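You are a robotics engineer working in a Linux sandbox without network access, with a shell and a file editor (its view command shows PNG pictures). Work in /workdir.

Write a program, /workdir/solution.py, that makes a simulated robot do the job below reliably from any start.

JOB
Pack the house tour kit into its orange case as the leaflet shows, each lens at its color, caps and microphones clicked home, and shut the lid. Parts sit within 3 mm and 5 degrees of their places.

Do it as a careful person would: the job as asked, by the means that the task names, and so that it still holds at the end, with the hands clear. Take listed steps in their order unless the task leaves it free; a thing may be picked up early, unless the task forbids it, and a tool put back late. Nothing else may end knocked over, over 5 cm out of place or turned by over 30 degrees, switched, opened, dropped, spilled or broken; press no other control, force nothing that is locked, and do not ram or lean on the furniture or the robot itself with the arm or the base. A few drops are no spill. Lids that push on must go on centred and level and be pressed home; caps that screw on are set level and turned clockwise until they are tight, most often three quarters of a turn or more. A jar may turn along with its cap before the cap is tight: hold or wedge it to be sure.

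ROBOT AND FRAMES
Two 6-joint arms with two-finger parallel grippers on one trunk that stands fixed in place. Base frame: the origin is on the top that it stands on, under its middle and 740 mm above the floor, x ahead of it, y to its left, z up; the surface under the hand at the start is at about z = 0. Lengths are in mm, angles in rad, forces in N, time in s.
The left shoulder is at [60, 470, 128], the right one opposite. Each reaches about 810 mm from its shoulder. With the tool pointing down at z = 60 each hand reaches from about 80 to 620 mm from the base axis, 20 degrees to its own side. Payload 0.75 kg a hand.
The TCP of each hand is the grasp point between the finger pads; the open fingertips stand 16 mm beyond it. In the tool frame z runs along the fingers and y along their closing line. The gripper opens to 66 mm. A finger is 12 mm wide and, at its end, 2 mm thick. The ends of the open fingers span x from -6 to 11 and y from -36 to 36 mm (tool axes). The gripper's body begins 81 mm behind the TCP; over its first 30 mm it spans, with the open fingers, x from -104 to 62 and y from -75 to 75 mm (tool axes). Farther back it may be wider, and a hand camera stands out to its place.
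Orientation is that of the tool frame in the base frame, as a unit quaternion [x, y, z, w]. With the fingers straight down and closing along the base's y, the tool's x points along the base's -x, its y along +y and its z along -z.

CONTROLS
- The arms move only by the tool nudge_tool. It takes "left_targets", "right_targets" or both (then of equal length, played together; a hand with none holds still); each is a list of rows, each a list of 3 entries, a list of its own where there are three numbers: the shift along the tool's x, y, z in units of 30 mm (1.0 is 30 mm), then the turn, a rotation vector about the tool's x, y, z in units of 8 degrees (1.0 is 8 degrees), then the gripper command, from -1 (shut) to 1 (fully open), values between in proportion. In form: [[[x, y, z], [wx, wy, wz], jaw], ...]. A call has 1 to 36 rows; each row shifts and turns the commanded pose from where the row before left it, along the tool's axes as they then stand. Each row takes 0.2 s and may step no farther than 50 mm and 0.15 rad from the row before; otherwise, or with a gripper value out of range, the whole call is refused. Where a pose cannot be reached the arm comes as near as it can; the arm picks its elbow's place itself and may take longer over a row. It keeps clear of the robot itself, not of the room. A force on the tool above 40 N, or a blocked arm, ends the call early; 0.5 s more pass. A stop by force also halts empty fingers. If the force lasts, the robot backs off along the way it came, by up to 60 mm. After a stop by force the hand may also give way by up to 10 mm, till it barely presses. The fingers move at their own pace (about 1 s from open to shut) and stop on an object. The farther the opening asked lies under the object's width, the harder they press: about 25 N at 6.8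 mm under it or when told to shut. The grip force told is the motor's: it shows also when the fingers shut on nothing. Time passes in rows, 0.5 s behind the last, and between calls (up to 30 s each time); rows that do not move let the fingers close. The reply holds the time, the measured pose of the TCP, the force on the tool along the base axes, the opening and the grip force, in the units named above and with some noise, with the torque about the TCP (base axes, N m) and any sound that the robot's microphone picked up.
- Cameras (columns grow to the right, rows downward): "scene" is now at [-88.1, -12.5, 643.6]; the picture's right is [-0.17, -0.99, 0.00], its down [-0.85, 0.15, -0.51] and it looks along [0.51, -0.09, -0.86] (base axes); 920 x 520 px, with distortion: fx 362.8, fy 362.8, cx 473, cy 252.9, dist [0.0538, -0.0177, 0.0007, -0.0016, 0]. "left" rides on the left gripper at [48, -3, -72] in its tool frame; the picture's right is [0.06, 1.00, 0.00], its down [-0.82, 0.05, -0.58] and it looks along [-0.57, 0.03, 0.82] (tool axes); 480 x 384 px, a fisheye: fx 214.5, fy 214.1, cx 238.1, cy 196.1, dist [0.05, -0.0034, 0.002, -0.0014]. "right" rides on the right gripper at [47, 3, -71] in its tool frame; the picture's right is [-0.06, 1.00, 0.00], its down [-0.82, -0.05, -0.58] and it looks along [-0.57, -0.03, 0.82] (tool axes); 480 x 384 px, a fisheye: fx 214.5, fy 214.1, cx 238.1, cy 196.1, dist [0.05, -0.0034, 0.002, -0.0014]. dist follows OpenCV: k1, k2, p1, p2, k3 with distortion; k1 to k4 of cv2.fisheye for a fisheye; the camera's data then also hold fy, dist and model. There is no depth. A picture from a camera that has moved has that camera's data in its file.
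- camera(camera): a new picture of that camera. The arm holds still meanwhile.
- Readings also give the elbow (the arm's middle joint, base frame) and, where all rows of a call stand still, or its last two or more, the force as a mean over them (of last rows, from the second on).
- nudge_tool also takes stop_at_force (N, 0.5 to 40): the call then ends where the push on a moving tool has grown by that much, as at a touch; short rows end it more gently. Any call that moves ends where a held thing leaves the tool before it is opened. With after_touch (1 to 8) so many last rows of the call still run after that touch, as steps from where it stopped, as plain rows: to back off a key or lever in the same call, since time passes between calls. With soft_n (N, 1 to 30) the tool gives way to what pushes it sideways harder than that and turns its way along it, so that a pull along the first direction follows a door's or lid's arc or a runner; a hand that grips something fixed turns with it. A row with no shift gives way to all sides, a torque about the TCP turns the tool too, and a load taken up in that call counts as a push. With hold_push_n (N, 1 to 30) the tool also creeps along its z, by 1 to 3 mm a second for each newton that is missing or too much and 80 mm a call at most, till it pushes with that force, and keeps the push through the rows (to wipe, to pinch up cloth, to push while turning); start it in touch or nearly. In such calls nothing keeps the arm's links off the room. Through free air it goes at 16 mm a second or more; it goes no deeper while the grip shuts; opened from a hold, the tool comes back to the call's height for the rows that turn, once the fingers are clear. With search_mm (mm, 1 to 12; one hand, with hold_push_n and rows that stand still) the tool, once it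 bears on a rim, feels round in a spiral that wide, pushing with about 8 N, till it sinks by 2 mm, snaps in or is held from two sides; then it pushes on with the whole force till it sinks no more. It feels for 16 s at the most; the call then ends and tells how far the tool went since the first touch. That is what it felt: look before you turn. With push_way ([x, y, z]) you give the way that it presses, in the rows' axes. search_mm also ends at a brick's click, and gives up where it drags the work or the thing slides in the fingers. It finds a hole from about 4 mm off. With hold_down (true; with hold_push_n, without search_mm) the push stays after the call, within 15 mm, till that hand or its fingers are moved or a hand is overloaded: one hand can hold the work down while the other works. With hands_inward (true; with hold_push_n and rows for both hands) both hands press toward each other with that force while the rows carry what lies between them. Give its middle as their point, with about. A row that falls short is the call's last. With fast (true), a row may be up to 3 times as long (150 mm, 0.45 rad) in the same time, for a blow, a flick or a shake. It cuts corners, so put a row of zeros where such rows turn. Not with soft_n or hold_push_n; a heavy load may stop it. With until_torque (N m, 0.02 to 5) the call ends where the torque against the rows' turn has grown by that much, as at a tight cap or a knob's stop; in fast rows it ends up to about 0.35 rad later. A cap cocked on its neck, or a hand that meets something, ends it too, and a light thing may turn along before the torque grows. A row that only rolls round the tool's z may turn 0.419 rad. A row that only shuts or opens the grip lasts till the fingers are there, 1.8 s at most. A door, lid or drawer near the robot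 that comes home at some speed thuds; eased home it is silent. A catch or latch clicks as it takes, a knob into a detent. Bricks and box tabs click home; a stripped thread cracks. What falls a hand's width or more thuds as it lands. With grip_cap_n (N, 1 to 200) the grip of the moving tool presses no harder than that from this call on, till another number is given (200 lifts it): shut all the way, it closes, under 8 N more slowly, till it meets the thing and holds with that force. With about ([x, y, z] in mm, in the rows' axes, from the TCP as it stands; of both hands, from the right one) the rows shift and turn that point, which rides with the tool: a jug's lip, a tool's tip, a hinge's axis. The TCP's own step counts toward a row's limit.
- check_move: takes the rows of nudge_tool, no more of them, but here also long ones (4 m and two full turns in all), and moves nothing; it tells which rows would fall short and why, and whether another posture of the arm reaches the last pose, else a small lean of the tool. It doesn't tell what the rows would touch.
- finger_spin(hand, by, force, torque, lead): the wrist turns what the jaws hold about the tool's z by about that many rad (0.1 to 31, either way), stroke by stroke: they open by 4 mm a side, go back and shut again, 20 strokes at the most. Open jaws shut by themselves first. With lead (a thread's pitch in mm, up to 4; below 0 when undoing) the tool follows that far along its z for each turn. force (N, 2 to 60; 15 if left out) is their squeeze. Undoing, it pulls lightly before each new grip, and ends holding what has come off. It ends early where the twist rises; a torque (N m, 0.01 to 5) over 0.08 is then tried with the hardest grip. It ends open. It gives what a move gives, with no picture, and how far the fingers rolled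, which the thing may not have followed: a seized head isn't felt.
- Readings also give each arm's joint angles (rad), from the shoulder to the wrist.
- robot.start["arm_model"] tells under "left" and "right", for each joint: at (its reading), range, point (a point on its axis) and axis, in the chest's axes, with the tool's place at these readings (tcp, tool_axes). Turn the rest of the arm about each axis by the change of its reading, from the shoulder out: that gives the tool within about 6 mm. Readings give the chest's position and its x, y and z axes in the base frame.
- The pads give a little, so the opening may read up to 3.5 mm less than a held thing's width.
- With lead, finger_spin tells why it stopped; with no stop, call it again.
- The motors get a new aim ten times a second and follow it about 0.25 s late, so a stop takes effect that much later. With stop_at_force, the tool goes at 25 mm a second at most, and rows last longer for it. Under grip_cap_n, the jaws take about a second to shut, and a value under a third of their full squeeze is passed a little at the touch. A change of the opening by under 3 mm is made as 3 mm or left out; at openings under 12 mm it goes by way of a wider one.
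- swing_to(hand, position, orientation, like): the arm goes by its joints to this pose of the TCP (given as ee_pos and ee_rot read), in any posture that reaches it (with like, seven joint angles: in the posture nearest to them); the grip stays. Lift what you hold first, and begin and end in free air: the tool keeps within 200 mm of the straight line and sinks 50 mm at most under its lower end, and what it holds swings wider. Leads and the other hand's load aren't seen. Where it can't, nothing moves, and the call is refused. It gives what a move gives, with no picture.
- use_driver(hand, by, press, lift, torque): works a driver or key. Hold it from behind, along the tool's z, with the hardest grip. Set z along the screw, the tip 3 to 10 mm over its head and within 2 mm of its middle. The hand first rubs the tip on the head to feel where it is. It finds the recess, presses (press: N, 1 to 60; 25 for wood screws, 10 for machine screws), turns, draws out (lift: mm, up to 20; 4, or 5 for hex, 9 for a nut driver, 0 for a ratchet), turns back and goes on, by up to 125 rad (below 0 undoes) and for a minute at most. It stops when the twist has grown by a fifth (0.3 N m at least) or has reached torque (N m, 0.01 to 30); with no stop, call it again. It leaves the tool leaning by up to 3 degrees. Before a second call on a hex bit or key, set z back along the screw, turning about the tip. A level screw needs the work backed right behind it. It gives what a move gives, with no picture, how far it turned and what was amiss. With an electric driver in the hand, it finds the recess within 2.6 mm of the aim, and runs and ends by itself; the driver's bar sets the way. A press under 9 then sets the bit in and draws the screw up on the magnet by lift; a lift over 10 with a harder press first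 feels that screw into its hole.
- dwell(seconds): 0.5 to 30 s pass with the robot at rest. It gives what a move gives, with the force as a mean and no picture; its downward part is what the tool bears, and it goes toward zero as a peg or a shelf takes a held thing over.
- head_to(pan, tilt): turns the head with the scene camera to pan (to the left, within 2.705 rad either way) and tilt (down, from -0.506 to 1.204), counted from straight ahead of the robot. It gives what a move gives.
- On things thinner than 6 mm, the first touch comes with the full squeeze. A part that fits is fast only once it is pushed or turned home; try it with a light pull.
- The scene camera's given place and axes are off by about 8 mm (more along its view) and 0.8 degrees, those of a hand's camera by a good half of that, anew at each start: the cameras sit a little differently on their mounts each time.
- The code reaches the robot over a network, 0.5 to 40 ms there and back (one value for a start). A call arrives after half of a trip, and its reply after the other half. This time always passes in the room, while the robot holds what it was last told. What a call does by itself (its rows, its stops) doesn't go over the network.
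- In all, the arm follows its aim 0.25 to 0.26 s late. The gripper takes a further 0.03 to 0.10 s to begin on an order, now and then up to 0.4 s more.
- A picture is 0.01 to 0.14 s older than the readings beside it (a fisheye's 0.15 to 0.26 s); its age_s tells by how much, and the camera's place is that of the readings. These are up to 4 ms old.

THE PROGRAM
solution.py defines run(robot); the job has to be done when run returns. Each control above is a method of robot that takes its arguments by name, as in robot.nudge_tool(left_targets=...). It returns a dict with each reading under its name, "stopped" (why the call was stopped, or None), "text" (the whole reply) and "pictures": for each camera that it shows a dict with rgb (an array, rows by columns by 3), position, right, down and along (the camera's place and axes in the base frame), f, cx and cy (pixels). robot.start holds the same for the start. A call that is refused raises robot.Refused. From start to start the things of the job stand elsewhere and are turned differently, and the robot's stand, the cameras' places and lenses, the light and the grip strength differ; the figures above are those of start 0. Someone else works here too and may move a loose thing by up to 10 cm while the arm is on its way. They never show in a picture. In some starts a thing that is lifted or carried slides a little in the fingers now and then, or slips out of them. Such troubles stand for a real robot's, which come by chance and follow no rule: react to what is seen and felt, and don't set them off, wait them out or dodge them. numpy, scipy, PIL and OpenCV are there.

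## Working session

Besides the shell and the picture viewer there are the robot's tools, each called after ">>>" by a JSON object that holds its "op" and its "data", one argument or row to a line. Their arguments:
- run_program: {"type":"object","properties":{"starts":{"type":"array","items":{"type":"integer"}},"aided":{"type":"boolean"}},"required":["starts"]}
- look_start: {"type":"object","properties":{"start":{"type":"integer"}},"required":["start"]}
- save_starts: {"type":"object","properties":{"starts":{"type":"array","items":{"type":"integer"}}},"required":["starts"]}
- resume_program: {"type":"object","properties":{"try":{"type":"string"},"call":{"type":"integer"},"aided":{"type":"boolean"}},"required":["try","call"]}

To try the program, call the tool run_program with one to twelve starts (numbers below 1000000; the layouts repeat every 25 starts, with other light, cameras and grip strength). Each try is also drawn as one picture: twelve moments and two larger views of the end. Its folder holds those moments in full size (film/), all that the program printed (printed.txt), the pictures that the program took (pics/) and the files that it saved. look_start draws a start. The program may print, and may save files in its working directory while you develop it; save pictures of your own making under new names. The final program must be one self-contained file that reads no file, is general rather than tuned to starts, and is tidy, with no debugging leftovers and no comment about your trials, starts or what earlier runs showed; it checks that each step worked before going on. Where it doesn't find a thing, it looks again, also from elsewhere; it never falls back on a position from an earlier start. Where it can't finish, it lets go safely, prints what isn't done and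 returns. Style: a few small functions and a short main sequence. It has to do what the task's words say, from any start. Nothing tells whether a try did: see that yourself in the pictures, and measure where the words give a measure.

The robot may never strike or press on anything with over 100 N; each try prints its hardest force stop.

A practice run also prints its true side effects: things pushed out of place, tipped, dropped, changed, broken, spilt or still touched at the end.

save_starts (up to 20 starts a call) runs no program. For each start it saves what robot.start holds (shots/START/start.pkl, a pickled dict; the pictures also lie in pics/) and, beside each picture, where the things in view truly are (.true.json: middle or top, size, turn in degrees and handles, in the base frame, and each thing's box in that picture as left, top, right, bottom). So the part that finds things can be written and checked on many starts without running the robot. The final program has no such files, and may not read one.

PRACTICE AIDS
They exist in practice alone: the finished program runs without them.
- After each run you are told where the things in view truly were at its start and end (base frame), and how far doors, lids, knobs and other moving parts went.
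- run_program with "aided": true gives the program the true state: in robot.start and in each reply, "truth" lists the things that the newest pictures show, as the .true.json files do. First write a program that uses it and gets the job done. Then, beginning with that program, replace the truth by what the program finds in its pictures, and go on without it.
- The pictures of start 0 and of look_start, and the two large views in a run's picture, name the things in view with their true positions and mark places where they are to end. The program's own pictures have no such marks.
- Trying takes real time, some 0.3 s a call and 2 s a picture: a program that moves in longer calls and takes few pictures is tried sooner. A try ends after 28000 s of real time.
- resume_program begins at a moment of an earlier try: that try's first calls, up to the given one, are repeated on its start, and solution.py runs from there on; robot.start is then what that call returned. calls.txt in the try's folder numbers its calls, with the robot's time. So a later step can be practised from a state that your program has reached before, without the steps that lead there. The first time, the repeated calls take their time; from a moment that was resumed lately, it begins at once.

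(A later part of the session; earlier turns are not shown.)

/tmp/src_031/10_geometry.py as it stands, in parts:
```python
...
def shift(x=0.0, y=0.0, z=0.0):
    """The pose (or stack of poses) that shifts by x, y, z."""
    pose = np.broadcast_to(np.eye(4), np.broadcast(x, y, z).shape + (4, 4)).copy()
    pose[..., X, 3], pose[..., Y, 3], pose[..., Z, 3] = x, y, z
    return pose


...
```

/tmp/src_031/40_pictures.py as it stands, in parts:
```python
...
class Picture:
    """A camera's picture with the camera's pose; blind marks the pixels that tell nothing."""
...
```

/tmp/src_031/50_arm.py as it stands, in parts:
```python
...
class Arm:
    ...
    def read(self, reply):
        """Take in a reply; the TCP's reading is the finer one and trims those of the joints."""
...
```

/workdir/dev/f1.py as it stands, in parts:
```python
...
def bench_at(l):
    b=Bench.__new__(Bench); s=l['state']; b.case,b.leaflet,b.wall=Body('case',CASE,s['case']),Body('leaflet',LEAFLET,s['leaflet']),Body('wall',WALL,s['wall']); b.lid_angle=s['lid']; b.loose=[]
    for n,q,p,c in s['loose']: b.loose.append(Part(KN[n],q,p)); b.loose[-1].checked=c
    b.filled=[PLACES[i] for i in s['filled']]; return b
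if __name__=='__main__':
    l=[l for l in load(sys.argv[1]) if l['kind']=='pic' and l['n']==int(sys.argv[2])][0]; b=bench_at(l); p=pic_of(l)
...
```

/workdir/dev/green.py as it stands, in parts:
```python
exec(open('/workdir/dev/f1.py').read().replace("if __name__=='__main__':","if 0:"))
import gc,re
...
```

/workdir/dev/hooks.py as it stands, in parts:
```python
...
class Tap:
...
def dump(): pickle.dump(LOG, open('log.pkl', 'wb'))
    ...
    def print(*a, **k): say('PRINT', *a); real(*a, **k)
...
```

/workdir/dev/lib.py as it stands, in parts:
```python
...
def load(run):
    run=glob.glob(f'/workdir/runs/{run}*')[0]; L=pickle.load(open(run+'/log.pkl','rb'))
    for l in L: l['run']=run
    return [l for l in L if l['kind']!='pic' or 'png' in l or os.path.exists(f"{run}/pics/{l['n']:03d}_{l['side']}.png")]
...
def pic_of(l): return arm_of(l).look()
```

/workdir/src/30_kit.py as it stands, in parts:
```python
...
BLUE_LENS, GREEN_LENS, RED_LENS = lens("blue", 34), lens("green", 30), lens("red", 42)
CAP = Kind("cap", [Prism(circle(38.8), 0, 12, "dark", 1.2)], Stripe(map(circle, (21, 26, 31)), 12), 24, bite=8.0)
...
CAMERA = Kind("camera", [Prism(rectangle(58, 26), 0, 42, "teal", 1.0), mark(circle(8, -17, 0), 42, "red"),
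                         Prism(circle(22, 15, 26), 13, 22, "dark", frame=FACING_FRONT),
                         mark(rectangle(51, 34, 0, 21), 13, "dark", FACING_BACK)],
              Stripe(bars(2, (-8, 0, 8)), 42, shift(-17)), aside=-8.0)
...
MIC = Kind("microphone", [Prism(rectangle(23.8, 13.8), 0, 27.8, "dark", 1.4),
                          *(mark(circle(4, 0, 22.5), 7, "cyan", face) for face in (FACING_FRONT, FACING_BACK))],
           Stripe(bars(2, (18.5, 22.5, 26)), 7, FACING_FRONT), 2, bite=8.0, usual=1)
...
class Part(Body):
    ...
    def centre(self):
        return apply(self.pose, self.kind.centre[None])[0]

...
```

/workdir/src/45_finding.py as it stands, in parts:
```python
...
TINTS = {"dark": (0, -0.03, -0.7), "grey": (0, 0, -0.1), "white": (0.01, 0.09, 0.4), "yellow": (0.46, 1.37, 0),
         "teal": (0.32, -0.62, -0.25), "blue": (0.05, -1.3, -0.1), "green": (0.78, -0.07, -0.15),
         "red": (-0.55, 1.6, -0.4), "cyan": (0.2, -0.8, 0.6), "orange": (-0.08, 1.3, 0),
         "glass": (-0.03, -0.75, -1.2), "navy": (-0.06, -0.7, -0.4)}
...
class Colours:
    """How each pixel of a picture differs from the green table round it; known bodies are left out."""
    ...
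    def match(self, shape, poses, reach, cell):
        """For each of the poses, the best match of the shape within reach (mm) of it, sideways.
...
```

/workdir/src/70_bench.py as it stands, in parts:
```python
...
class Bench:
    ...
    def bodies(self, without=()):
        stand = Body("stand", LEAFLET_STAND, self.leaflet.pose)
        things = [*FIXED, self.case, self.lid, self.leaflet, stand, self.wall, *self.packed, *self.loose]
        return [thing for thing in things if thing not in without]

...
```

View /workdir/v/a.png

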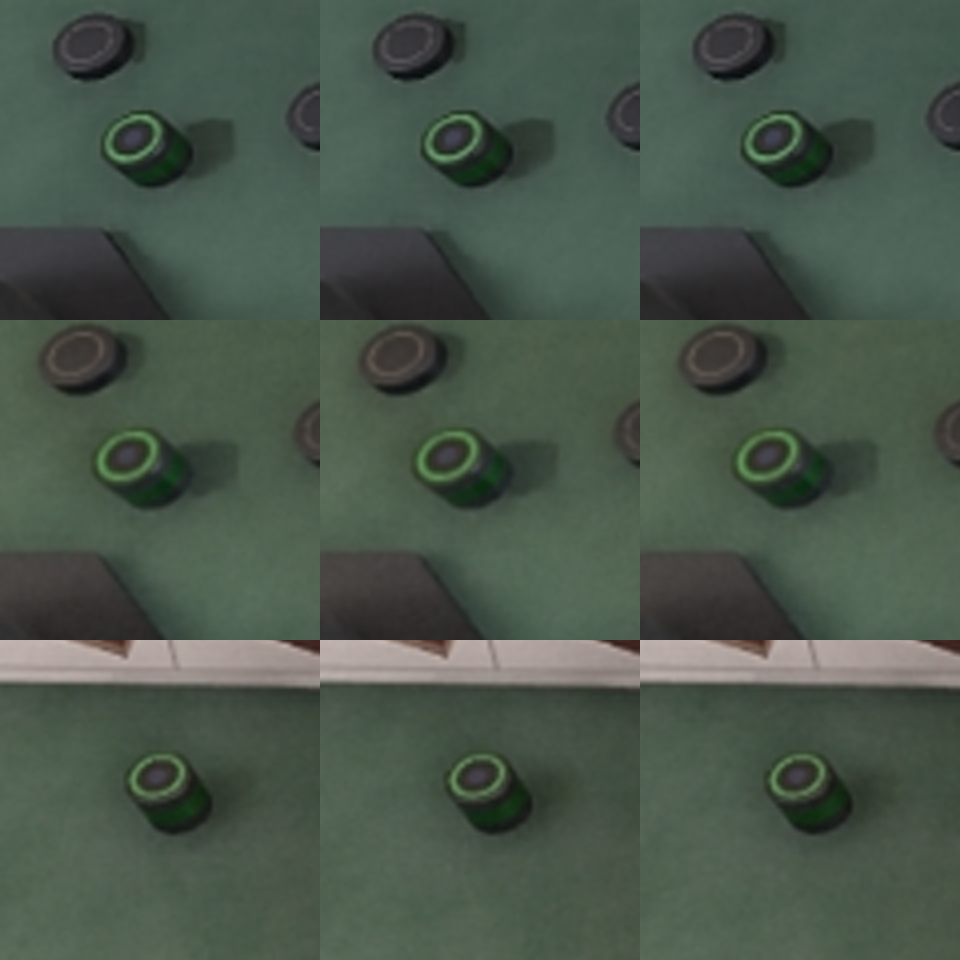

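```bash
cd /workdir; cat > dev/green0.py <<'E'
exec(open('/workdir/dev/f1.py').read().replace("if __name__=='__main__':","if 0:"))
import gc
out=[]
for d in sorted(glob.glob('/workdir/runs/03[12]_*')):
  A=load(os.path.basename(d)); S=[l for l in A if l['kind']=='scene']; P=[l for l in A if l['kind']=='pic']
  E=[l for l in P if l['tag']=='examine' and len(l['state']['filled'])==6]
  if not E or not S: continue
  e=E[0]; st=[l for l in P if l['state']['scene'] is not None][0]['state']
  out.append((d[-3:],S[0],st,e)); del A,S,P; gc.collect()
pickle.dump(out,open('/tmp/green.pkl','wb')); print(len(out))
E
OMP_NUM_THREADS=1 python3 dev/green0.py; cat > dev/green1.py <<'E'
exec(open('/workdir/dev/f1.py').read().replace("if __name__=='__main__':","if 0:"))
D=pickle.load(open('/tmp/green.pkl','rb')); C=[]
for name,s,st,e in D:
    b=bench_at(e); g=[q for q in b.loose if q.kind is GREEN_LENS][0]; b0=bench_at(dict(state=st))
    cs=Colours(Picture(dict(s['shot'],rgb=cv2.imdecode(s['png'],1)),st['scene']),b0.bodies(b0.loose),5); ch=Colours(pic_of(e),b.bodies([g]))
    C.append((name,cs,ch,g.pose,[q for q in b0.loose if q.kind in (CAP,MIC,BLUE_LENS,CAMERA)]))
def test(top,band):
    TINTS['green']=top; TINTS['moss']=band; GREEN_LENS.shape.prisms[1].colour='moss'
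    qs=np.array([c[1].match(GREEN_LENS.shape,c[3][None],9,1.5)[0].quality for c in C]); qh=np.array([c[2].match(GREEN_LENS.shape,c[3][None],4,1.0)[0].quality for c in C])
    qo=np.array([max(c[1].match(GREEN_LENS.shape,shift(*q.centre[:2])[None],12,1.5)[0].quality for q in c[4]) for c in C])
    print(top,band,'scene',np.percentile(qs,[0,10,50]).round(2),'hand',np.percentile(qh,[0,10,50]).round(2),'others',np.percentile(qo,[50,100]).round(2),flush=True)
g=(0.78,-0.07,-0.15); test(g,g)
for top in ((0.78,-0.07,-0.15),(0.6,0,0.1),(0.5,0,0.2),(0.6,0,-0.15)):
  for band in ((0.78,-0.07,-0.5),(0.78,-0.07,-0.9),(0.6,-0.07,-0.7),(0.9,-0.07,-1.2)): test(top,band)
E
OMP_NUM_THREADS=1 python3 dev/green1.py
```

```text
24Traceback (most recent call last):
  File "/workdir/dev/green1.py", line 4, in <module>
    b=bench_at(e); g=[q for q in b.loose if q.kind is GREEN_LENS][0]; b0=bench_at(dict(state=st))
                     ~~~~~~~~~~~~~~~~~~~~~~~~~~~~~~~~~~~~~~~~~~~~^^^
IndexError: list index out of range
```

```bash
cd /workdir; ls; wc -l src/*; cat src/45_finding*
```

```text
build.py
dev
pics
runs
shots
solution.py
src
start0
v
   106 src/10_geometry.py
   133 src/20_shapes.py
   157 src/30_kit.py
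   138 src/40_pictures.py
   219 src/45_finding.py
   210 src/50_arm.py
   165 src/55_room.py
    83 src/60_calibration.py
   326 src/70_bench.py
   156 src/75_planning.py
   174 src/80_handling.py
   157 src/82_strays.py
   103 src/83_sliding.py
   103 src/85_lid.py
    87 src/90_main.py
  2317 total
# ---------------------------------------------------------------- finding things by colour and shape

# Greenness, warmth and lightness of each colour: logarithms of ratios, the last two against the table.
TINTS = {"dark": (0, -0.03, -0.7), "grey": (0, 0, -0.1), "white": (0.01, 0.09, 0.4), "yellow": (0.46, 1.37, 0),
         "teal": (0.32, -0.62, -0.25), "blue": (0.05, -1.3, -0.1), "green": (0.78, -0.07, -0.15),
         "red": (-0.55, 1.6, -0.4), "cyan": (0.2, -0.8, 0.6), "orange": (-0.08, 1.3, 0),
         "glass": (-0.03, -0.75, -1.2), "navy": (-0.06, -0.7, -0.4)}
TO_TINTS = np.float32([(-0.5, 1, -0.5), (1, 0, -1), (1 / 3, 1 / 3, 1 / 3)]).T       # from log red, green, blue
Match = collections.namedtuple("Match", "quality pose")


def weighed(tints):
    """Tints scaled so that equal differences tell about equally much."""
    scaled = np.asarray(tints, np.float32) * np.float32((1, 0.5, 0.13))
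    return scaled / np.sqrt(np.maximum(length(scaled[..., :2]) / 0.22, 1))[..., None]


def correlate(image, template):
    return cv2.matchTemplate(image.astype(np.float32), template.astype(np.float32), cv2.TM_CCORR)


class Colours:
    """How each pixel of a picture differs from the green table round it; known bodies are left out."""

    def __init__(self, picture, known=(), margin=3):
        self.picture = picture
        tints = np.log(picture.smooth + 8) @ TO_TINTS
        greenness, warmth, _ = cv2.split(cv2.GaussianBlur(tints, (0, 0), 1.5))
        table = (abs(greenness - 0.19) < 0.09) & (abs(warmth) < 0.65) & (picture.blind == 0)
        table &= abs(warmth - np.median(np.r_[warmth[table], 0])) < 0.3
        share = (table + np.float32(1e-4))[..., None]
        usual = (tints * share ** 2).sum((0, 1)) / (share ** 2).sum()
        local = cv2.blur(np.where(table[..., None], tints, usual) * share, (61, 61))
        local /= cv2.blur(share, (61, 61))[..., None]
        self.table = (usual[0], 0, 0)
        self.excess = weighed(tints - usual * (0, 1, 0) - local * (0, 0, 1))
        self.excess -= weighed(local * (1, 1, 0) - usual * (0, 1, 0))
        glare = (picture.smooth > (248, 200, -1)).all(-1)
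        self.excess[glare] = weighed(TINTS["white"]) - weighed(self.table)
        self.excess_if_yellow = self.excess.copy()
        self.excess_if_yellow[glare & (picture.smooth[..., 2] < 235)] = weighed(TINTS["yellow"]) - weighed(self.table)
        self.open = (picture.covered(known, margin) == 0).astype(np.float32)
        self.table_pixels = np.uint8(table)

    def within_table(self):
        """Leave out all that lies beyond the table's edges."""
        plain = cv2.erode(self.table_pixels, np.ones((7, 7)))
        outlines = cv2.findContours(plain, cv2.RETR_EXTERNAL, cv2.CHAIN_APPROX_SIMPLE)[0]
        large = [outline for outline in outlines if cv2.contourArea(outline) > 2000]
        inside = np.zeros_like(self.open)
        self.open *= cv2.fillConvexPoly(inside, cv2.convexHull(np.vstack(large)), 1) if large else inside
        return self

    def sample(self, points, colour=None):
        """The excess over the table at a grid of points, and whether the picture is open there.

        Glare counts as white, or as yellow where that is the colour looked for.
        """
        pixels = self.picture.project(points).astype(np.float32)
        excess = self.excess_if_yellow if colour == "yellow" else self.excess
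        return [cv2.remap(image, pixels, None, cv2.INTER_LINEAR) for image in (excess, self.open)]

    def bare(self, points):
        """How much a grid of points looks like the bare table, and how much like something else."""
        excess, open_ = self.sample(points)
        other = (length(excess) / 0.09 - 0.6).clip(0, 1)
        return (1 - other) * open_, other * open_

    def screen(self, shape, poses, cell, border):
        """A grid of points, cell apart and square to the sight, over the shape at all of the poses."""
        corners = apply(poses, shape.corners).reshape(-1, 3) - self.picture.eye
        sight = corners.mean(0)
        aside = unit(np.cross(sight, (1e-6, 0, 1)))
        axes = np.array([unit(np.cross(sight, aside)), aside]) * cell
        spread = abs(corners / (corners @ unit(sight)).clip(1)[:, None] @ axes.T).max(0) * length(sight) / cell ** 2
        half = (spread + 1).astype(int).clip(0, 120) + border
        return self.picture.eye + sight + (np.moveaxis(np.indices(2 * half + 1), 0, -1) - half) @ axes

    def paint(self, shape, pose, screen):
        """The excess that the shape at a pose would give on a screen, and where it covers that."""
        eye = self.picture.eye
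        local = apply(inverse(pose), np.vstack([screen.reshape(-1, 3), eye]))
        met = shape.first_met(local[:-1], local[-1]).reshape(screen.shape[:2])
        palette = np.exp(np.array([*(TINTS[prism.colour] for prism in shape.prisms), self.table]) @ inverse(TO_TINTS))
        pixel = length(screen.mean((0, 1)) - eye) / self.picture.focus[0] / length(screen[0, 1] - screen[0, 0])
        blurred = cv2.GaussianBlur(palette[met], (0, 0), np.hypot(1.1 * pixel, 0.4))
        return weighed(np.log(blurred) @ TO_TINTS) - weighed(self.table), np.uint8(met >= 0)

    def match(self, shape, poses, reach, cell):
        """For each of the poses, the best match of the shape within reach (mm) of it, sideways.

        The quality is 1 where all of the shape shows in its colours with the table all round it.
        """
        rim, extra = 1 + int(np.cbrt((shape.high - shape.low).prod()) / 5 / cell), int(reach / cell)
        screen = self.screen(shape, poses, cell, rim + extra)
        excess, open_ = self.sample(screen, shape.prisms[0].colour)
        excess *= open_[..., None]
        sights = screen - self.picture.eye
        sight, (rows, columns) = sights.mean((0, 1)), np.array(open_.shape) - 2 * extra
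        matches = []
        for pose in poses:
            template, covered = self.paint(shape, pose, screen[extra:, extra:][:rows, :columns])
            window = cv2.dilate(covered, cv2.getStructuringElement(cv2.MORPH_ELLIPSE, (2 * rim + 1,) * 2))
            quality = 2 * correlate(excess, template) / (
                correlate(dot(excess, excess), window) + correlate(0.25 + 0.75 * open_, dot(template, template)) + 1e-6)
            row, column = np.unravel_index(quality.argmax(), quality.shape)
            toward = sights[row + rows // 2, column + columns // 2]
            matches.append(Match(quality.max(), shift(*(toward * sight[Z] / min(toward[Z], -1) - sight)[:2]) @ pose))
        return sorted(matches, key=lambda match: -match.quality)

    def refine(self, shape, pose, reach, cell, turning=7.5):
        """The best match near a pose, within reach (mm) and turning (degrees) of it."""
        for step, near in ((turning / 1.5, reach), (turning / 4, 3 * cell)):
            pivot = shift(*apply(pose, shape.corners).mean(0))
            poses = pivot @ turn(Z, np.array([-1, 0, 1] if turning else [0]) * step * DEG) @ inverse(pivot) @ pose
            quality, pose = self.match(shape, poses, near, cell)[0]
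        return Match(quality, pose)

    def blobs(self):
        """Spots on the table where something shows that is not known."""
        xs, ys = np.arange(-160, 760, 4), np.arange(-660, 661, 4)
        points = grid(xs, ys, [12]).reshape(len(xs), len(ys), 3)
        table, other = self.bare(points)
        something = cv2.GaussianBlur(other, (0, 0), 2.0)
        something *= cv2.blur(table, (41, 41)) > cv2.blur(other, (41, 41))
        something *= length(points - self.picture.eye) < 2.2 * self.picture.eye[Z]
        spots = []
        while something.max() > 0.4 and len(spots) < 50:
            row, column = np.unravel_index(something.argmax(), something.shape)
            spots.append(points[row, column])
            cv2.circle(something, (int(column), int(row)), 9, 0, -1)
        return spots


def best_of(matches):
    return max(matches, key=lambda match: match.quality)


def poses_at(kind, rest, spot):
    """The poses, 15 degrees apart, that a part can have at a spot when it lies in this rest."""
    spins = len(kind.spins) if abs(rest[Z, Z]) > 0.9 else 1
    return shift(*spot[:2]) @ turn(Z, np.arange(0, 360 / spins, 15) * DEG) @ rest


def find_case(picture):
    """The open case's pose according to a picture of the whole table, and how well it is borne out."""
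    colours = Colours(picture, FIXED)
    pose = best_of(colours.match(OPEN_CASE, shift(*spot) @ turn(Z, np.arange(0, 360, 15) * DEG), 120, 12)[0]
                   for spot in grid((200, 400), (-220, 0, 220))).pose
    quality, pose = colours.refine(OPEN_CASE, pose, 40, 4, turning=15)
    steps = np.arange(-12, 13, 2)
    pose = search_edges(picture, FOAM_TOP, pose, pose, grid(steps, steps, [0], [0], [0], np.arange(-5, 6) * DEG))
    lid = Body("lid", LID, lid_pose(pose, LID_OPEN))
    return Match(quality, fit_edges(picture, FOAM_TOP, pose, pose, (10, 10, 0, 0, 0, 0.05), [lid], None, (3, 2, 2))[0])


def find_lid(picture, case_pose, expected):
    """The lid's angle according to a picture of the whole table; the expected one where that tells little."""
    colours, angles = Colours(picture, FIXED), np.linspace(0, LID_OPEN, 43)
    qualities = [colours.match(case_with_lid(angle), case_pose[None], 8, 4)[0].quality for angle in angles]
    qualities += 0.015 * np.isclose(angles, expected)
    return angles[qualities.argmax()] if qualities.max() > 0.7 else expected


def find_leaflet(picture, known):
    """The pose of the leaflet, which stands across the table."""
    colours = Colours(picture, known, 8)
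    pose = best_of(colours.match(LEAFLET_FOOT, shift(*spot) @ turn(Z, np.arange(-102, -77, 4) * DEG), 64, 6)[0]
                   for spot in grid((350, 450, 550), np.arange(-400, 401, 100))).pose
    pose = colours.refine(LEAFLET_FOOT, pose, 30, 3, turning=3).pose
    return fit_edges(picture, LEAFLET, pose, pose, (10, 10, 0, 0, 0, 0.03), known, reaches=(6, 4, 3, 2))[0]


def fit_on_table(picture, part, pose, blockers):
    """Fit the pose of a part that lies on the table to a picture's edges."""
    pivot, turning = shift(*apply(pose, part.kind.centre[None])[0]), not part.kind.stands_round(pose)
    return fit_edges(picture, part.shape, pose, pivot, (3, 3, 0.3, 0.003, 0.003, 0.05 * turning), blockers)


def find_parts(picture, known, kinds, tumbled):
    """What may lie on the table in a picture: parts of these kinds, those of the tumbled kinds on any side."""
    colours, parts = Colours(picture, known, 5).within_table(), []
    for spot in colours.blobs():
        matches = []
        for kind in kinds:
            for i in range(len(kind.rests)) if kind in tumbled else [kind.usual]:
                quality, pose = colours.match(kind.shape, poses_at(kind, kind.rests[i], spot), 30, 2.5)[0]
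                matches.append((quality, pose, kind, 1.0 if i == kind.usual else 0.94))
        for quality, pose, kind, trust in sorted(matches, key=lambda match: -match[0] * match[3])[:3]:
            if quality > 0.5:
                turning = 7.5 * (not kind.stands_round(pose))
                part = Part(kind, *colours.refine(kind.shape, pose, 9, 1.5, turning), picture.eye)
                part.quality = trust * (0.6 * part.quality + 0.4 * fit_on_table(picture, part, part.pose, known)[1])
                parts.append(part)
    return [part for part in parts if part.quality > 0.6]


def locate(picture, part, others):
    """The best match, by colours and edges, of a part near its pose; also turned by right angles, if clearly better."""
    colours, middle = Colours(picture, others), shift(*apply(part.pose, part.kind.middle[None])[0])
    turns = 4 // min(len(part.kind.spins), 4) if abs(part.pose[Z, Z]) > 0.9 else 4
    turned = middle @ turn(Z, np.arange(turns) * 90 * DEG) @ inverse(middle) @ part.pose
    guesses = [colours.refine(part.shape, pose, 20, 1.0, 7.5 * (turns > 1)).pose for pose in turned]
    matches = []
    for i, guess in enumerate([part.pose, *guesses]):
        pose, share = fit_on_table(picture, part, guess, others)
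        quality = colours.match(part.shape, pose[None], 2, 1.0)[0].quality
        matches.append(Match(0.7 * quality + 0.3 * share - 0.05 * (i > 1) * part.checked, pose))
    return best_of(matches)


def stripe_evidence(picture, kind, pose):
    """How plainly a picture shows the stripe of a part at a pose: below 0 if it fails to, 0 if it cannot."""
    for face in pose @ kind.spins[:2]:
        lines = apply(face, kind.stripe.lines)
        if unit(picture.eye - lines[1, 0]) @ rotate(face, kind.stripe.normal) > 0.3 and picture.sees(lines).all():
            before, on, beyond = np.log(picture.lookup(picture.smooth, picture.project(lines)) + 8)
            return np.sqrt(np.median(dot(on - before, on - beyond)).clip(0)) - 0.06
    return 0.0
```

```bash
cd /workdir; cat src/30_kit*; cat dev/green1.py
```

```text
# ---------------------------------------------------------------- the kit, as the leaflet shows it
# The case's frame: origin under its middle, x to the right, y toward the hinge.

PINCH = np.array([3.5, 0.0, 15.0])      # middle of the fingertips' line of contact, tool frame
AT_PINCH = shift(*PINCH)
FOAM = 36.0
HINGE = shift(0, 93, FOAM)
LID_OPEN = 105 * DEG
FACING_FRONT = turn(X, 90 * DEG)        # its z looks along -y
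FACING_BACK = turn(Z, 180 * DEG) @ FACING_FRONT
LENS_HOLES = (-105, -50, 5)

POCKETS = [
    *(circle(35, x, -48) for x in LENS_HOLES),
    rectangle(73, 39, 85, -48), rectangle(67, 23, 22, 8), rectangle(35, 14, -105, 4), rectangle(35, 14, -55, 4),
    np.array([(-116.5, 37.5), (-33, 37.5), (-33, 41.2), (-3.3, 41.2),
              (-3.3, 62.8), (-33, 62.8), (-33, 66.5), (-116.5, 66.5)]),
    np.array([(65.5, 38.5), (98.3, 38.5), (98.3, 29.2), (122.2, 29.2),
              (122.2, 38.5), (124.5, 38.5), (124.5, 65.5), (65.5, 65.5)])]
LABELS = [*(rectangle(40, 9, x, -75) for x in LENS_HOLES), rectangle(40, 9, 85, -76),
          rectangle(40, 9, 22, -12), rectangle(50, 9, -80, -12), rectangle(50, 9, 95, 74.5),
          rectangle(50, 9, -75, 75)]
FOAM_TOP = Shape(*(mark(outline, FOAM, None) for outline in
                   [rectangle(280, 180), rectangle(270, 170), *POCKETS, *LABELS]))
FOAM_BLOCK = Prism(rectangle(280, 180), 0, FOAM, None)
FOAM_BLOCK.edges = FOAM_BLOCK.edges[:0]             # it only hides what is sunk in it
CASE = Shape(Prism(rectangle(280, 180), 0, FOAM, "orange"), mark(rectangle(272, 172), FOAM, "grey"))
LID = Shape(Prism(rectangle(280, 180, 0, -93), 24, 28, "orange"),
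            *(Prism(rectangle(4, 180, x, -93), 0, 24, "orange") for x in (-138, 138)),
            *(Prism(rectangle(272, 4, 0, y), 0, 24, "orange") for y in (-5, -181)),
            Prism(rectangle(60, 17, 0, -191.5), 18, 22, "dark"))
LEANING = turn(X, 63 * DEG)
LEAFLET = Shape(Prism(rectangle(420, 297, 0, 148.5), -5, 0, "white", frame=LEANING))
LEAFLET_FOOT = Shape(Prism(rectangle(420, 100, 0, 50), -1, 0, "white", frame=LEANING),
                     *(mark(rectangle(78, 48, x, 52), 0, "orange", LEANING) for x in (-153, -27, 122)))
LEAFLET_STAND = Shape(Prism(rectangle(424, 188, 0, 98), 0, 10, None), Prism(rectangle(424, 110, 0, 115), 0, 110, None))
WALL = Shape(Prism(rectangle(2000, 100, 0, 50), 0, 900, None))


def lid_pose(case_pose, angle):
    return case_pose @ HINGE @ turn(X, -np.asarray(angle))


def case_with_lid(angle):
    return Shape(*CASE.prisms, *(plate.placed(lid_pose(np.eye(4), angle)) for plate in LID.prisms))


OPEN_CASE = case_with_lid(LID_OPEN)


class Kind:
    """A sort of part. Its frame has its origin under its first prism and, when packed, the case's axes.

    It looks the same after each of its spins, and can lie on the table in each of its rests, of which
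    one is the usual one. Its stripe, if it has one, tells its top from its foot.
    A grip is a pose of the tool in its frame; the fingertips go bite deep beside it, and
    keep aside from its middle by so much along x.
    """

    def __init__(self, name, prisms, stripe=None, spins=1, bite=10.0, aside=0.0, usual=0):
        self.name, self.shape, block = name, Shape(*prisms), prisms[0]
        self.size, self.middle, self.round = 2 * block.half, origin(block.middle), block.round
        self.stripe, self.usual = stripe, usual
        self.centre = (self.shape.low + self.shape.high) / 2
        self.spins = turn(Z, np.arange(spins) * 360 / spins * DEG)
        self.rests = [shift(z=-apply(face, self.shape.corners)[:, Z].min()) @ face for face in
                      [*turn(X, np.array([0, -90, 180, 90]) * DEG), *turn(Y, np.array([90, -90]) * DEG)]]
        self.rests = np.array(self.rests[:3 if self.round else 6]) @ shift(*-self.middle * (1, 1, 0))
        self.rests[:, :2, 3] -= apply(self.rests, self.middle[None])[:, 0, :2]
        grips = []
        for axis, hand in ((X, turn(Z, 90 * DEG)), (Y, np.eye(4)), (Z, turn(X, 90 * DEG))):
            if self.size[axis] < 60 and not (self.round and axis == Y):
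                sideways = [other for other in (X, Y, Z) if other != axis and (other == Z or not self.round)]
                pinches = [np.zeros(3), *(sign * (block.half - bite) * np.eye(3)[other]
                                          for other in sideways for sign in (1, -1))]
                pinches = [pinch + (aside * (axis != X and not pinch[X]), 0, 0) for pinch in pinches]
                for pinch, flip, pitch in itertools.product(pinches, (0, 180), range(0, 360, 15)):
                    pose = shift(*self.middle + pinch) @ hand @ turn(Y, pitch * DEG) @ turn(Z, flip * DEG)
                    grips.append((pose @ shift(*-PINCH), self.size[axis], length(pinch[:2]),
                                  ((block.half + pinch * np.sign(pose[:3, Z])) / (abs(pose[:3, Z]) + 1e-6)).min()))
        self.grips, self.widths, levers, bites = (np.array(each) for each in zip(*grips))
        self.awkwardness = self.widths / 40 + levers / 10 + np.maximum(9 - bites, 0) / 2

    def stands_round(self, pose):
        return self.round and abs(pose[Z, Z]) > 0.9

    def lies_as_usual(self, pose):
        return ((self.rests[self.usual] @ self.spins)[:, Z, :3] @ pose[Z, :3]).max() > 0.9


def lens(colour, height):
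    prisms = [Prism(circle(34), 0, height, "dark", 1.2), Prism(circle(34.1), height - 20, height - 10, colour),
              mark(circle(28.8), height, colour), mark(circle(21.9), height, "glass"),
              mark(circle(9.5), height, "navy")]
    return Kind(colour + " lens", prisms, Stripe(map(circle, (17, 25.3, 31.5)), height), 24)


ALONG_X = turn(Z, 90 * DEG) @ FACING_FRONT
BLUE_LENS, GREEN_LENS, RED_LENS = lens("blue", 34), lens("green", 30), lens("red", 42)
CAP = Kind("cap", [Prism(circle(38.8), 0, 12, "dark", 1.2)], Stripe(map(circle, (21, 26, 31)), 12), 24, bite=8.0)
BATTERY = Kind("battery", [Prism(rectangle(34, 13), 0, 40, "yellow", 1.4)],
               Stripe(bars(26, (27.5, 32.6, 37.5)), 6.5, FACING_FRONT), 2)
LIGHT = Kind("light", [Prism(rectangle(66, 22), 0, 42, "dark", 1.0),
                       mark(rectangle(60, 36.5, 0, 21), 11, "white", FACING_FRONT)],
             Stripe(bars(36, (21, 28.5, 37)), 11, FACING_BACK))
CAMERA = Kind("camera", [Prism(rectangle(58, 26), 0, 42, "teal", 1.0), mark(circle(8, -17, 0), 42, "red"),
                         Prism(circle(22, 15, 26), 13, 22, "dark", frame=FACING_FRONT),
                         mark(rectangle(51, 34, 0, 21), 13, "dark", FACING_BACK)],
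              Stripe(bars(2, (-8, 0, 8)), 42, shift(-17)), aside=-8.0)
TRIPOD = Kind("tripod", [Prism(rectangle(81.6, 27.6), 0, 27.8, "dark", 1.5),
                         Prism(circle(11.5, 0, 14), 41, 49, "dark", frame=ALONG_X),
                         Prism(circle(20, 0, 14), 49, 65, "grey", 0.5, frame=ALONG_X)], bite=9.0)
CHARGER = Kind("charger", [Prism(rectangle(72, 38), 0, 26, "white", 0.3),
                           *(mark(rectangle(25, 15, x), 26, "dark") for x in (-18.5, 18.5))],
               Stripe(bars(50, (-13, 0, 13)), 26), 2, bite=7.0)
MIC = Kind("microphone", [Prism(rectangle(23.8, 13.8), 0, 27.8, "dark", 1.4),
                          *(mark(circle(4, 0, 22.5), 7, "cyan", face) for face in (FACING_FRONT, FACING_BACK))],
           Stripe(bars(2, (18.5, 22.5, 26)), 7, FACING_FRONT), 2, bite=8.0, usual=1)

# A part's foot goes in at the height rim of the case's frame, and sinks by depth.
Place = collections.namedtuple("Place", "kind x y rim depth clicks")
PLACES = [
    Place(TRIPOD, -74.75, 52, FOAM, 16, False), Place(CAMERA, 95, 52, FOAM, 26, False),
    Place(LIGHT, 22, 8, FOAM, 26, False), *(Place(BATTERY, x, 4, FOAM, 25, False) for x in (-105, -55)),
    *(Place(kind, x, -48, FOAM, kind.size[Z] - 16, False)
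      for kind, x in zip((BLUE_LENS, GREEN_LENS, RED_LENS), LENS_HOLES)),
    *(Place(CAP, x, -48, 52, 8, True) for x in LENS_HOLES),
    Place(CHARGER, 85, -48, FOAM, 16, False), *(Place(MIC, x, -48, 46, 14, True) for x in (66.5, 103.5))]
KINDS = list(dict.fromkeys(place.kind for place in PLACES))


def seat_of(place, lift=0.0):
    """The pose of a packed part in the case's frame, lifted from there."""
    return shift(place.x, place.y, place.rim - place.depth + lift)


class Part(Body):
    """A loose part, how well it matched a picture and from where that was taken."""

    def __init__(self, kind, quality, pose, eye=None):
        super().__init__(kind.name, kind.shape, pose)
        self.kind, self.quality, self.eye = kind, quality, eye
        self.checked = False            # whether it was seen from close by, and which way it faces

    @property
    def centre(self):
        return apply(self.pose, self.kind.centre[None])[0]

    @property
    def vague(self):
        return self.quality < 0.76 and not self.checked

    def overlaps(self, other):
        """Whether another part takes up the same spot of the table, or of the picture that showed this one."""
        outlines = [cv2.convexHull(np.float32(apply(part.pose, part.shape.corners)[:, :2])) for part in (self, other)]
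        return (cv2.intersectConvexConvex(*outlines)[0] > 0.2 * min(map(cv2.contourArea, outlines))
                or other.hides(self.centre[None], self.eye)[0] or self.hides(other.centre[None], self.eye)[0])
exec(open('/workdir/dev/f1.py').read().replace("if __name__=='__main__':","if 0:"))
D=pickle.load(open('/tmp/green.pkl','rb')); C=[]
for name,s,st,e in D:
    b=bench_at(e); g=[q for q in b.loose if q.kind is GREEN_LENS][0]; b0=bench_at(dict(state=st))
    cs=Colours(Picture(dict(s['shot'],rgb=cv2.imdecode(s['png'],1)),st['scene']),b0.bodies(b0.loose),5); ch=Colours(pic_of(e),b.bodies([g]))
    C.append((name,cs,ch,g.pose,[q for q in b0.loose if q.kind in (CAP,MIC,BLUE_LENS,CAMERA)]))
def test(top,band):
    TINTS['green']=top; TINTS['moss']=band; GREEN_LENS.shape.prisms[1].colour='moss'
    qs=np.array([c[1].match(GREEN_LENS.shape,c[3][None],9,1.5)[0].quality for c in C]); qh=np.array([c[2].match(GREEN_LENS.shape,c[3][None],4,1.0)[0].quality for c in C])
    qo=np.array([max(c[1].match(GREEN_LENS.shape,shift(*q.centre[:2])[None],12,1.5)[0].quality for q in c[4]) for c in C])
    print(top,band,'scene',np.percentile(qs,[0,10,50]).round(2),'hand',np.percentile(qh,[0,10,50]).round(2),'others',np.percentile(qo,[50,100]).round(2),flush=True)
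g=(0.78,-0.07,-0.15); test(g,g)
for top in ((0.78,-0.07,-0.15),(0.6,0,0.1),(0.5,0,0.2),(0.6,0,-0.15)):
  for band in ((0.78,-0.07,-0.5),(0.78,-0.07,-0.9),(0.6,-0.07,-0.7),(0.9,-0.07,-1.2)): test(top,band)
```

```bash
cd /workdir; cat > dev/green1.py <<'EOF'
exec(open('/workdir/dev/f1.py').read().replace("if __name__=='__main__':","if 0:"))
D=pickle.load(open('/tmp/green.pkl','rb')); C=[]
for name,s,st,e in D:
    b=bench_at(e); gs=[q for q in b.loose if q.kind is GREEN_LENS]
    if not gs: continue
    g=gs[0]; b0=bench_at(dict(state=st))
    cs=Colours(Picture(dict(s['shot'],rgb=cv2.imdecode(s['png'],1)),st['scene']),b0.bodies(b0.loose),5); ch=Colours(pic_of(e),b.bodies([g]))
    C.append((name,cs,ch,g.pose,[q for q in b0.loose if q.kind in (CAP,MIC,BLUE_LENS,CAMERA)]))
def test(top,band):
    TINTS['green']=top; TINTS['moss']=band; GREEN_LENS.shape.prisms[1].colour='moss'
    qs=np.array([c[1].match(GREEN_LENS.shape,c[3][None],9,1.5)[0].quality for c in C]); qh=np.array([c[2].match(GREEN_LENS.shape,c[3][None],4,1.0)[0].quality for c in C])
    qo=np.array([max([c[1].match(GREEN_LENS.shape,shift(*q.centre[:2])[None],12,1.5)[0].quality for q in c[4]] or [0]) for c in C])
    print(top,band,'scene',np.percentile(qs,[0,10,50]).round(2),'hand',np.percentile(qh,[0,10,50]).round(2),'others',np.percentile(qo,[50,100]).round(2),flush=True)
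    return qs
g=(0.78,-0.07,-0.15); qs=test(g,g); print([(c[0],round(float(q),2)) for c,q in zip(C,qs)])
for top in ((0.78,-0.07,-0.15),(0.6,0,0.1),(0.5,0,0.2),(0.6,0,-0.15)):
  for band in ((0.78,-0.07,-0.5),(0.78,-0.07,-0.9),(0.6,-0.07,-0.7),(0.9,-0.07,-1.2)): test(top,band)
EOF
OMP_NUM_THREADS=1 timeout 500 python3 dev/green1.py
```

```text
(0.78, -0.07, -0.15) (0.78, -0.07, -0.15) scene [0.   0.55 0.69] hand [0.01 0.73 0.93] others [0.38 0.46]
[('252', 0.85), ('271', 0.73), ('272', 0.56), ('275', 0.89), ('278', 0.6), ('279', 0.52), ('280', 0.9), ('283', 0.9), ('284', 0.65), ('289', 0.57), ('290', 0.64), ('300', 0.88), ('301', 0.88), ('303', 0.56), ('304', 0.57), ('305', 0.89), ('307', 0.9), ('308', 0.92), ('310', 0.61), ('312', 0.76), ('317', 0.55), ('319', 0.0), ('323', 0.69)]
(0.78, -0.07, -0.15) (0.78, -0.07, -0.5) scene [0.   0.57 0.7 ] hand [0.01 0.73 0.93] others [0.38 0.46]
(0.78, -0.07, -0.15) (0.78, -0.07, -0.9) scene [0.   0.56 0.69] hand [0.01 0.72 0.93] others [0.39 0.46]
(0.78, -0.07, -0.15) (0.6, -0.07, -0.7) scene [0.   0.52 0.67] hand [0.01 0.72 0.93] others [0.39 0.46]
(0.78, -0.07, -0.15) (0.9, -0.07, -1.2) scene [0.   0.56 0.7 ] hand [0.01 0.72 0.93] others [0.39 0.46]
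(0.6, 0, 0.1) (0.78, -0.07, -0.5) scene [0.   0.59 0.72] hand [0.01 0.71 0.91] others [0.36 0.43]
(0.6, 0, 0.1) (0.78, -0.07, -0.9) scene [0.   0.58 0.71] hand [0.01 0.71 0.91] others [0.36 0.46]
(0.6, 0, 0.1) (0.6, -0.07, -0.7) scene [0.   0.55 0.69] hand [0.01 0.71 0.91] others [0.37 0.48]
(0.6, 0, 0.1) (0.9, -0.07, -1.2) scene [0.   0.58 0.72] hand [0.01 0.71 0.91] others [0.36 0.46]
(0.5, 0, 0.2) (0.78, -0.07, -0.5) scene [0.   0.58 0.71] hand [0.   0.7  0.89] others [0.36 0.46]
(0.5, 0, 0.2) (0.78, -0.07, -0.9) scene [0.   0.57 0.71] hand [0.   0.69 0.89] others [0.36 0.49]
(0.5, 0, 0.2) (0.6, -0.07, -0.7) scene [0.   0.54 0.7 ] hand [0.   0.69 0.89] others [0.37 0.51]
(0.5, 0, 0.2) (0.9, -0.07, -1.2) scene [0.   0.57 0.71] hand [0.   0.69 0.89] others [0.36 0.49]
(0.6, 0, -0.15) (0.78, -0.07, -0.5) scene [0.   0.55 0.69] hand [0.01 0.7  0.9 ] others [0.37 0.47]
(0.6, 0, -0.15) (0.78, -0.07, -0.9) scene [0.   0.53 0.69] hand [0.01 0.7  0.9 ] others [0.38 0.5 ]
(0.6, 0, -0.15) (0.6, -0.07, -0.7) scene [0.   0.51 0.68] hand [0.01 0.69 0.9 ] others [0.38 0.52]
(0.6, 0, -0.15) (0.9, -0.07, -1.2) scene [0.   0.54 0.69] hand [0.01 0.7  0.9 ] others [0.38 0.5 ]
```

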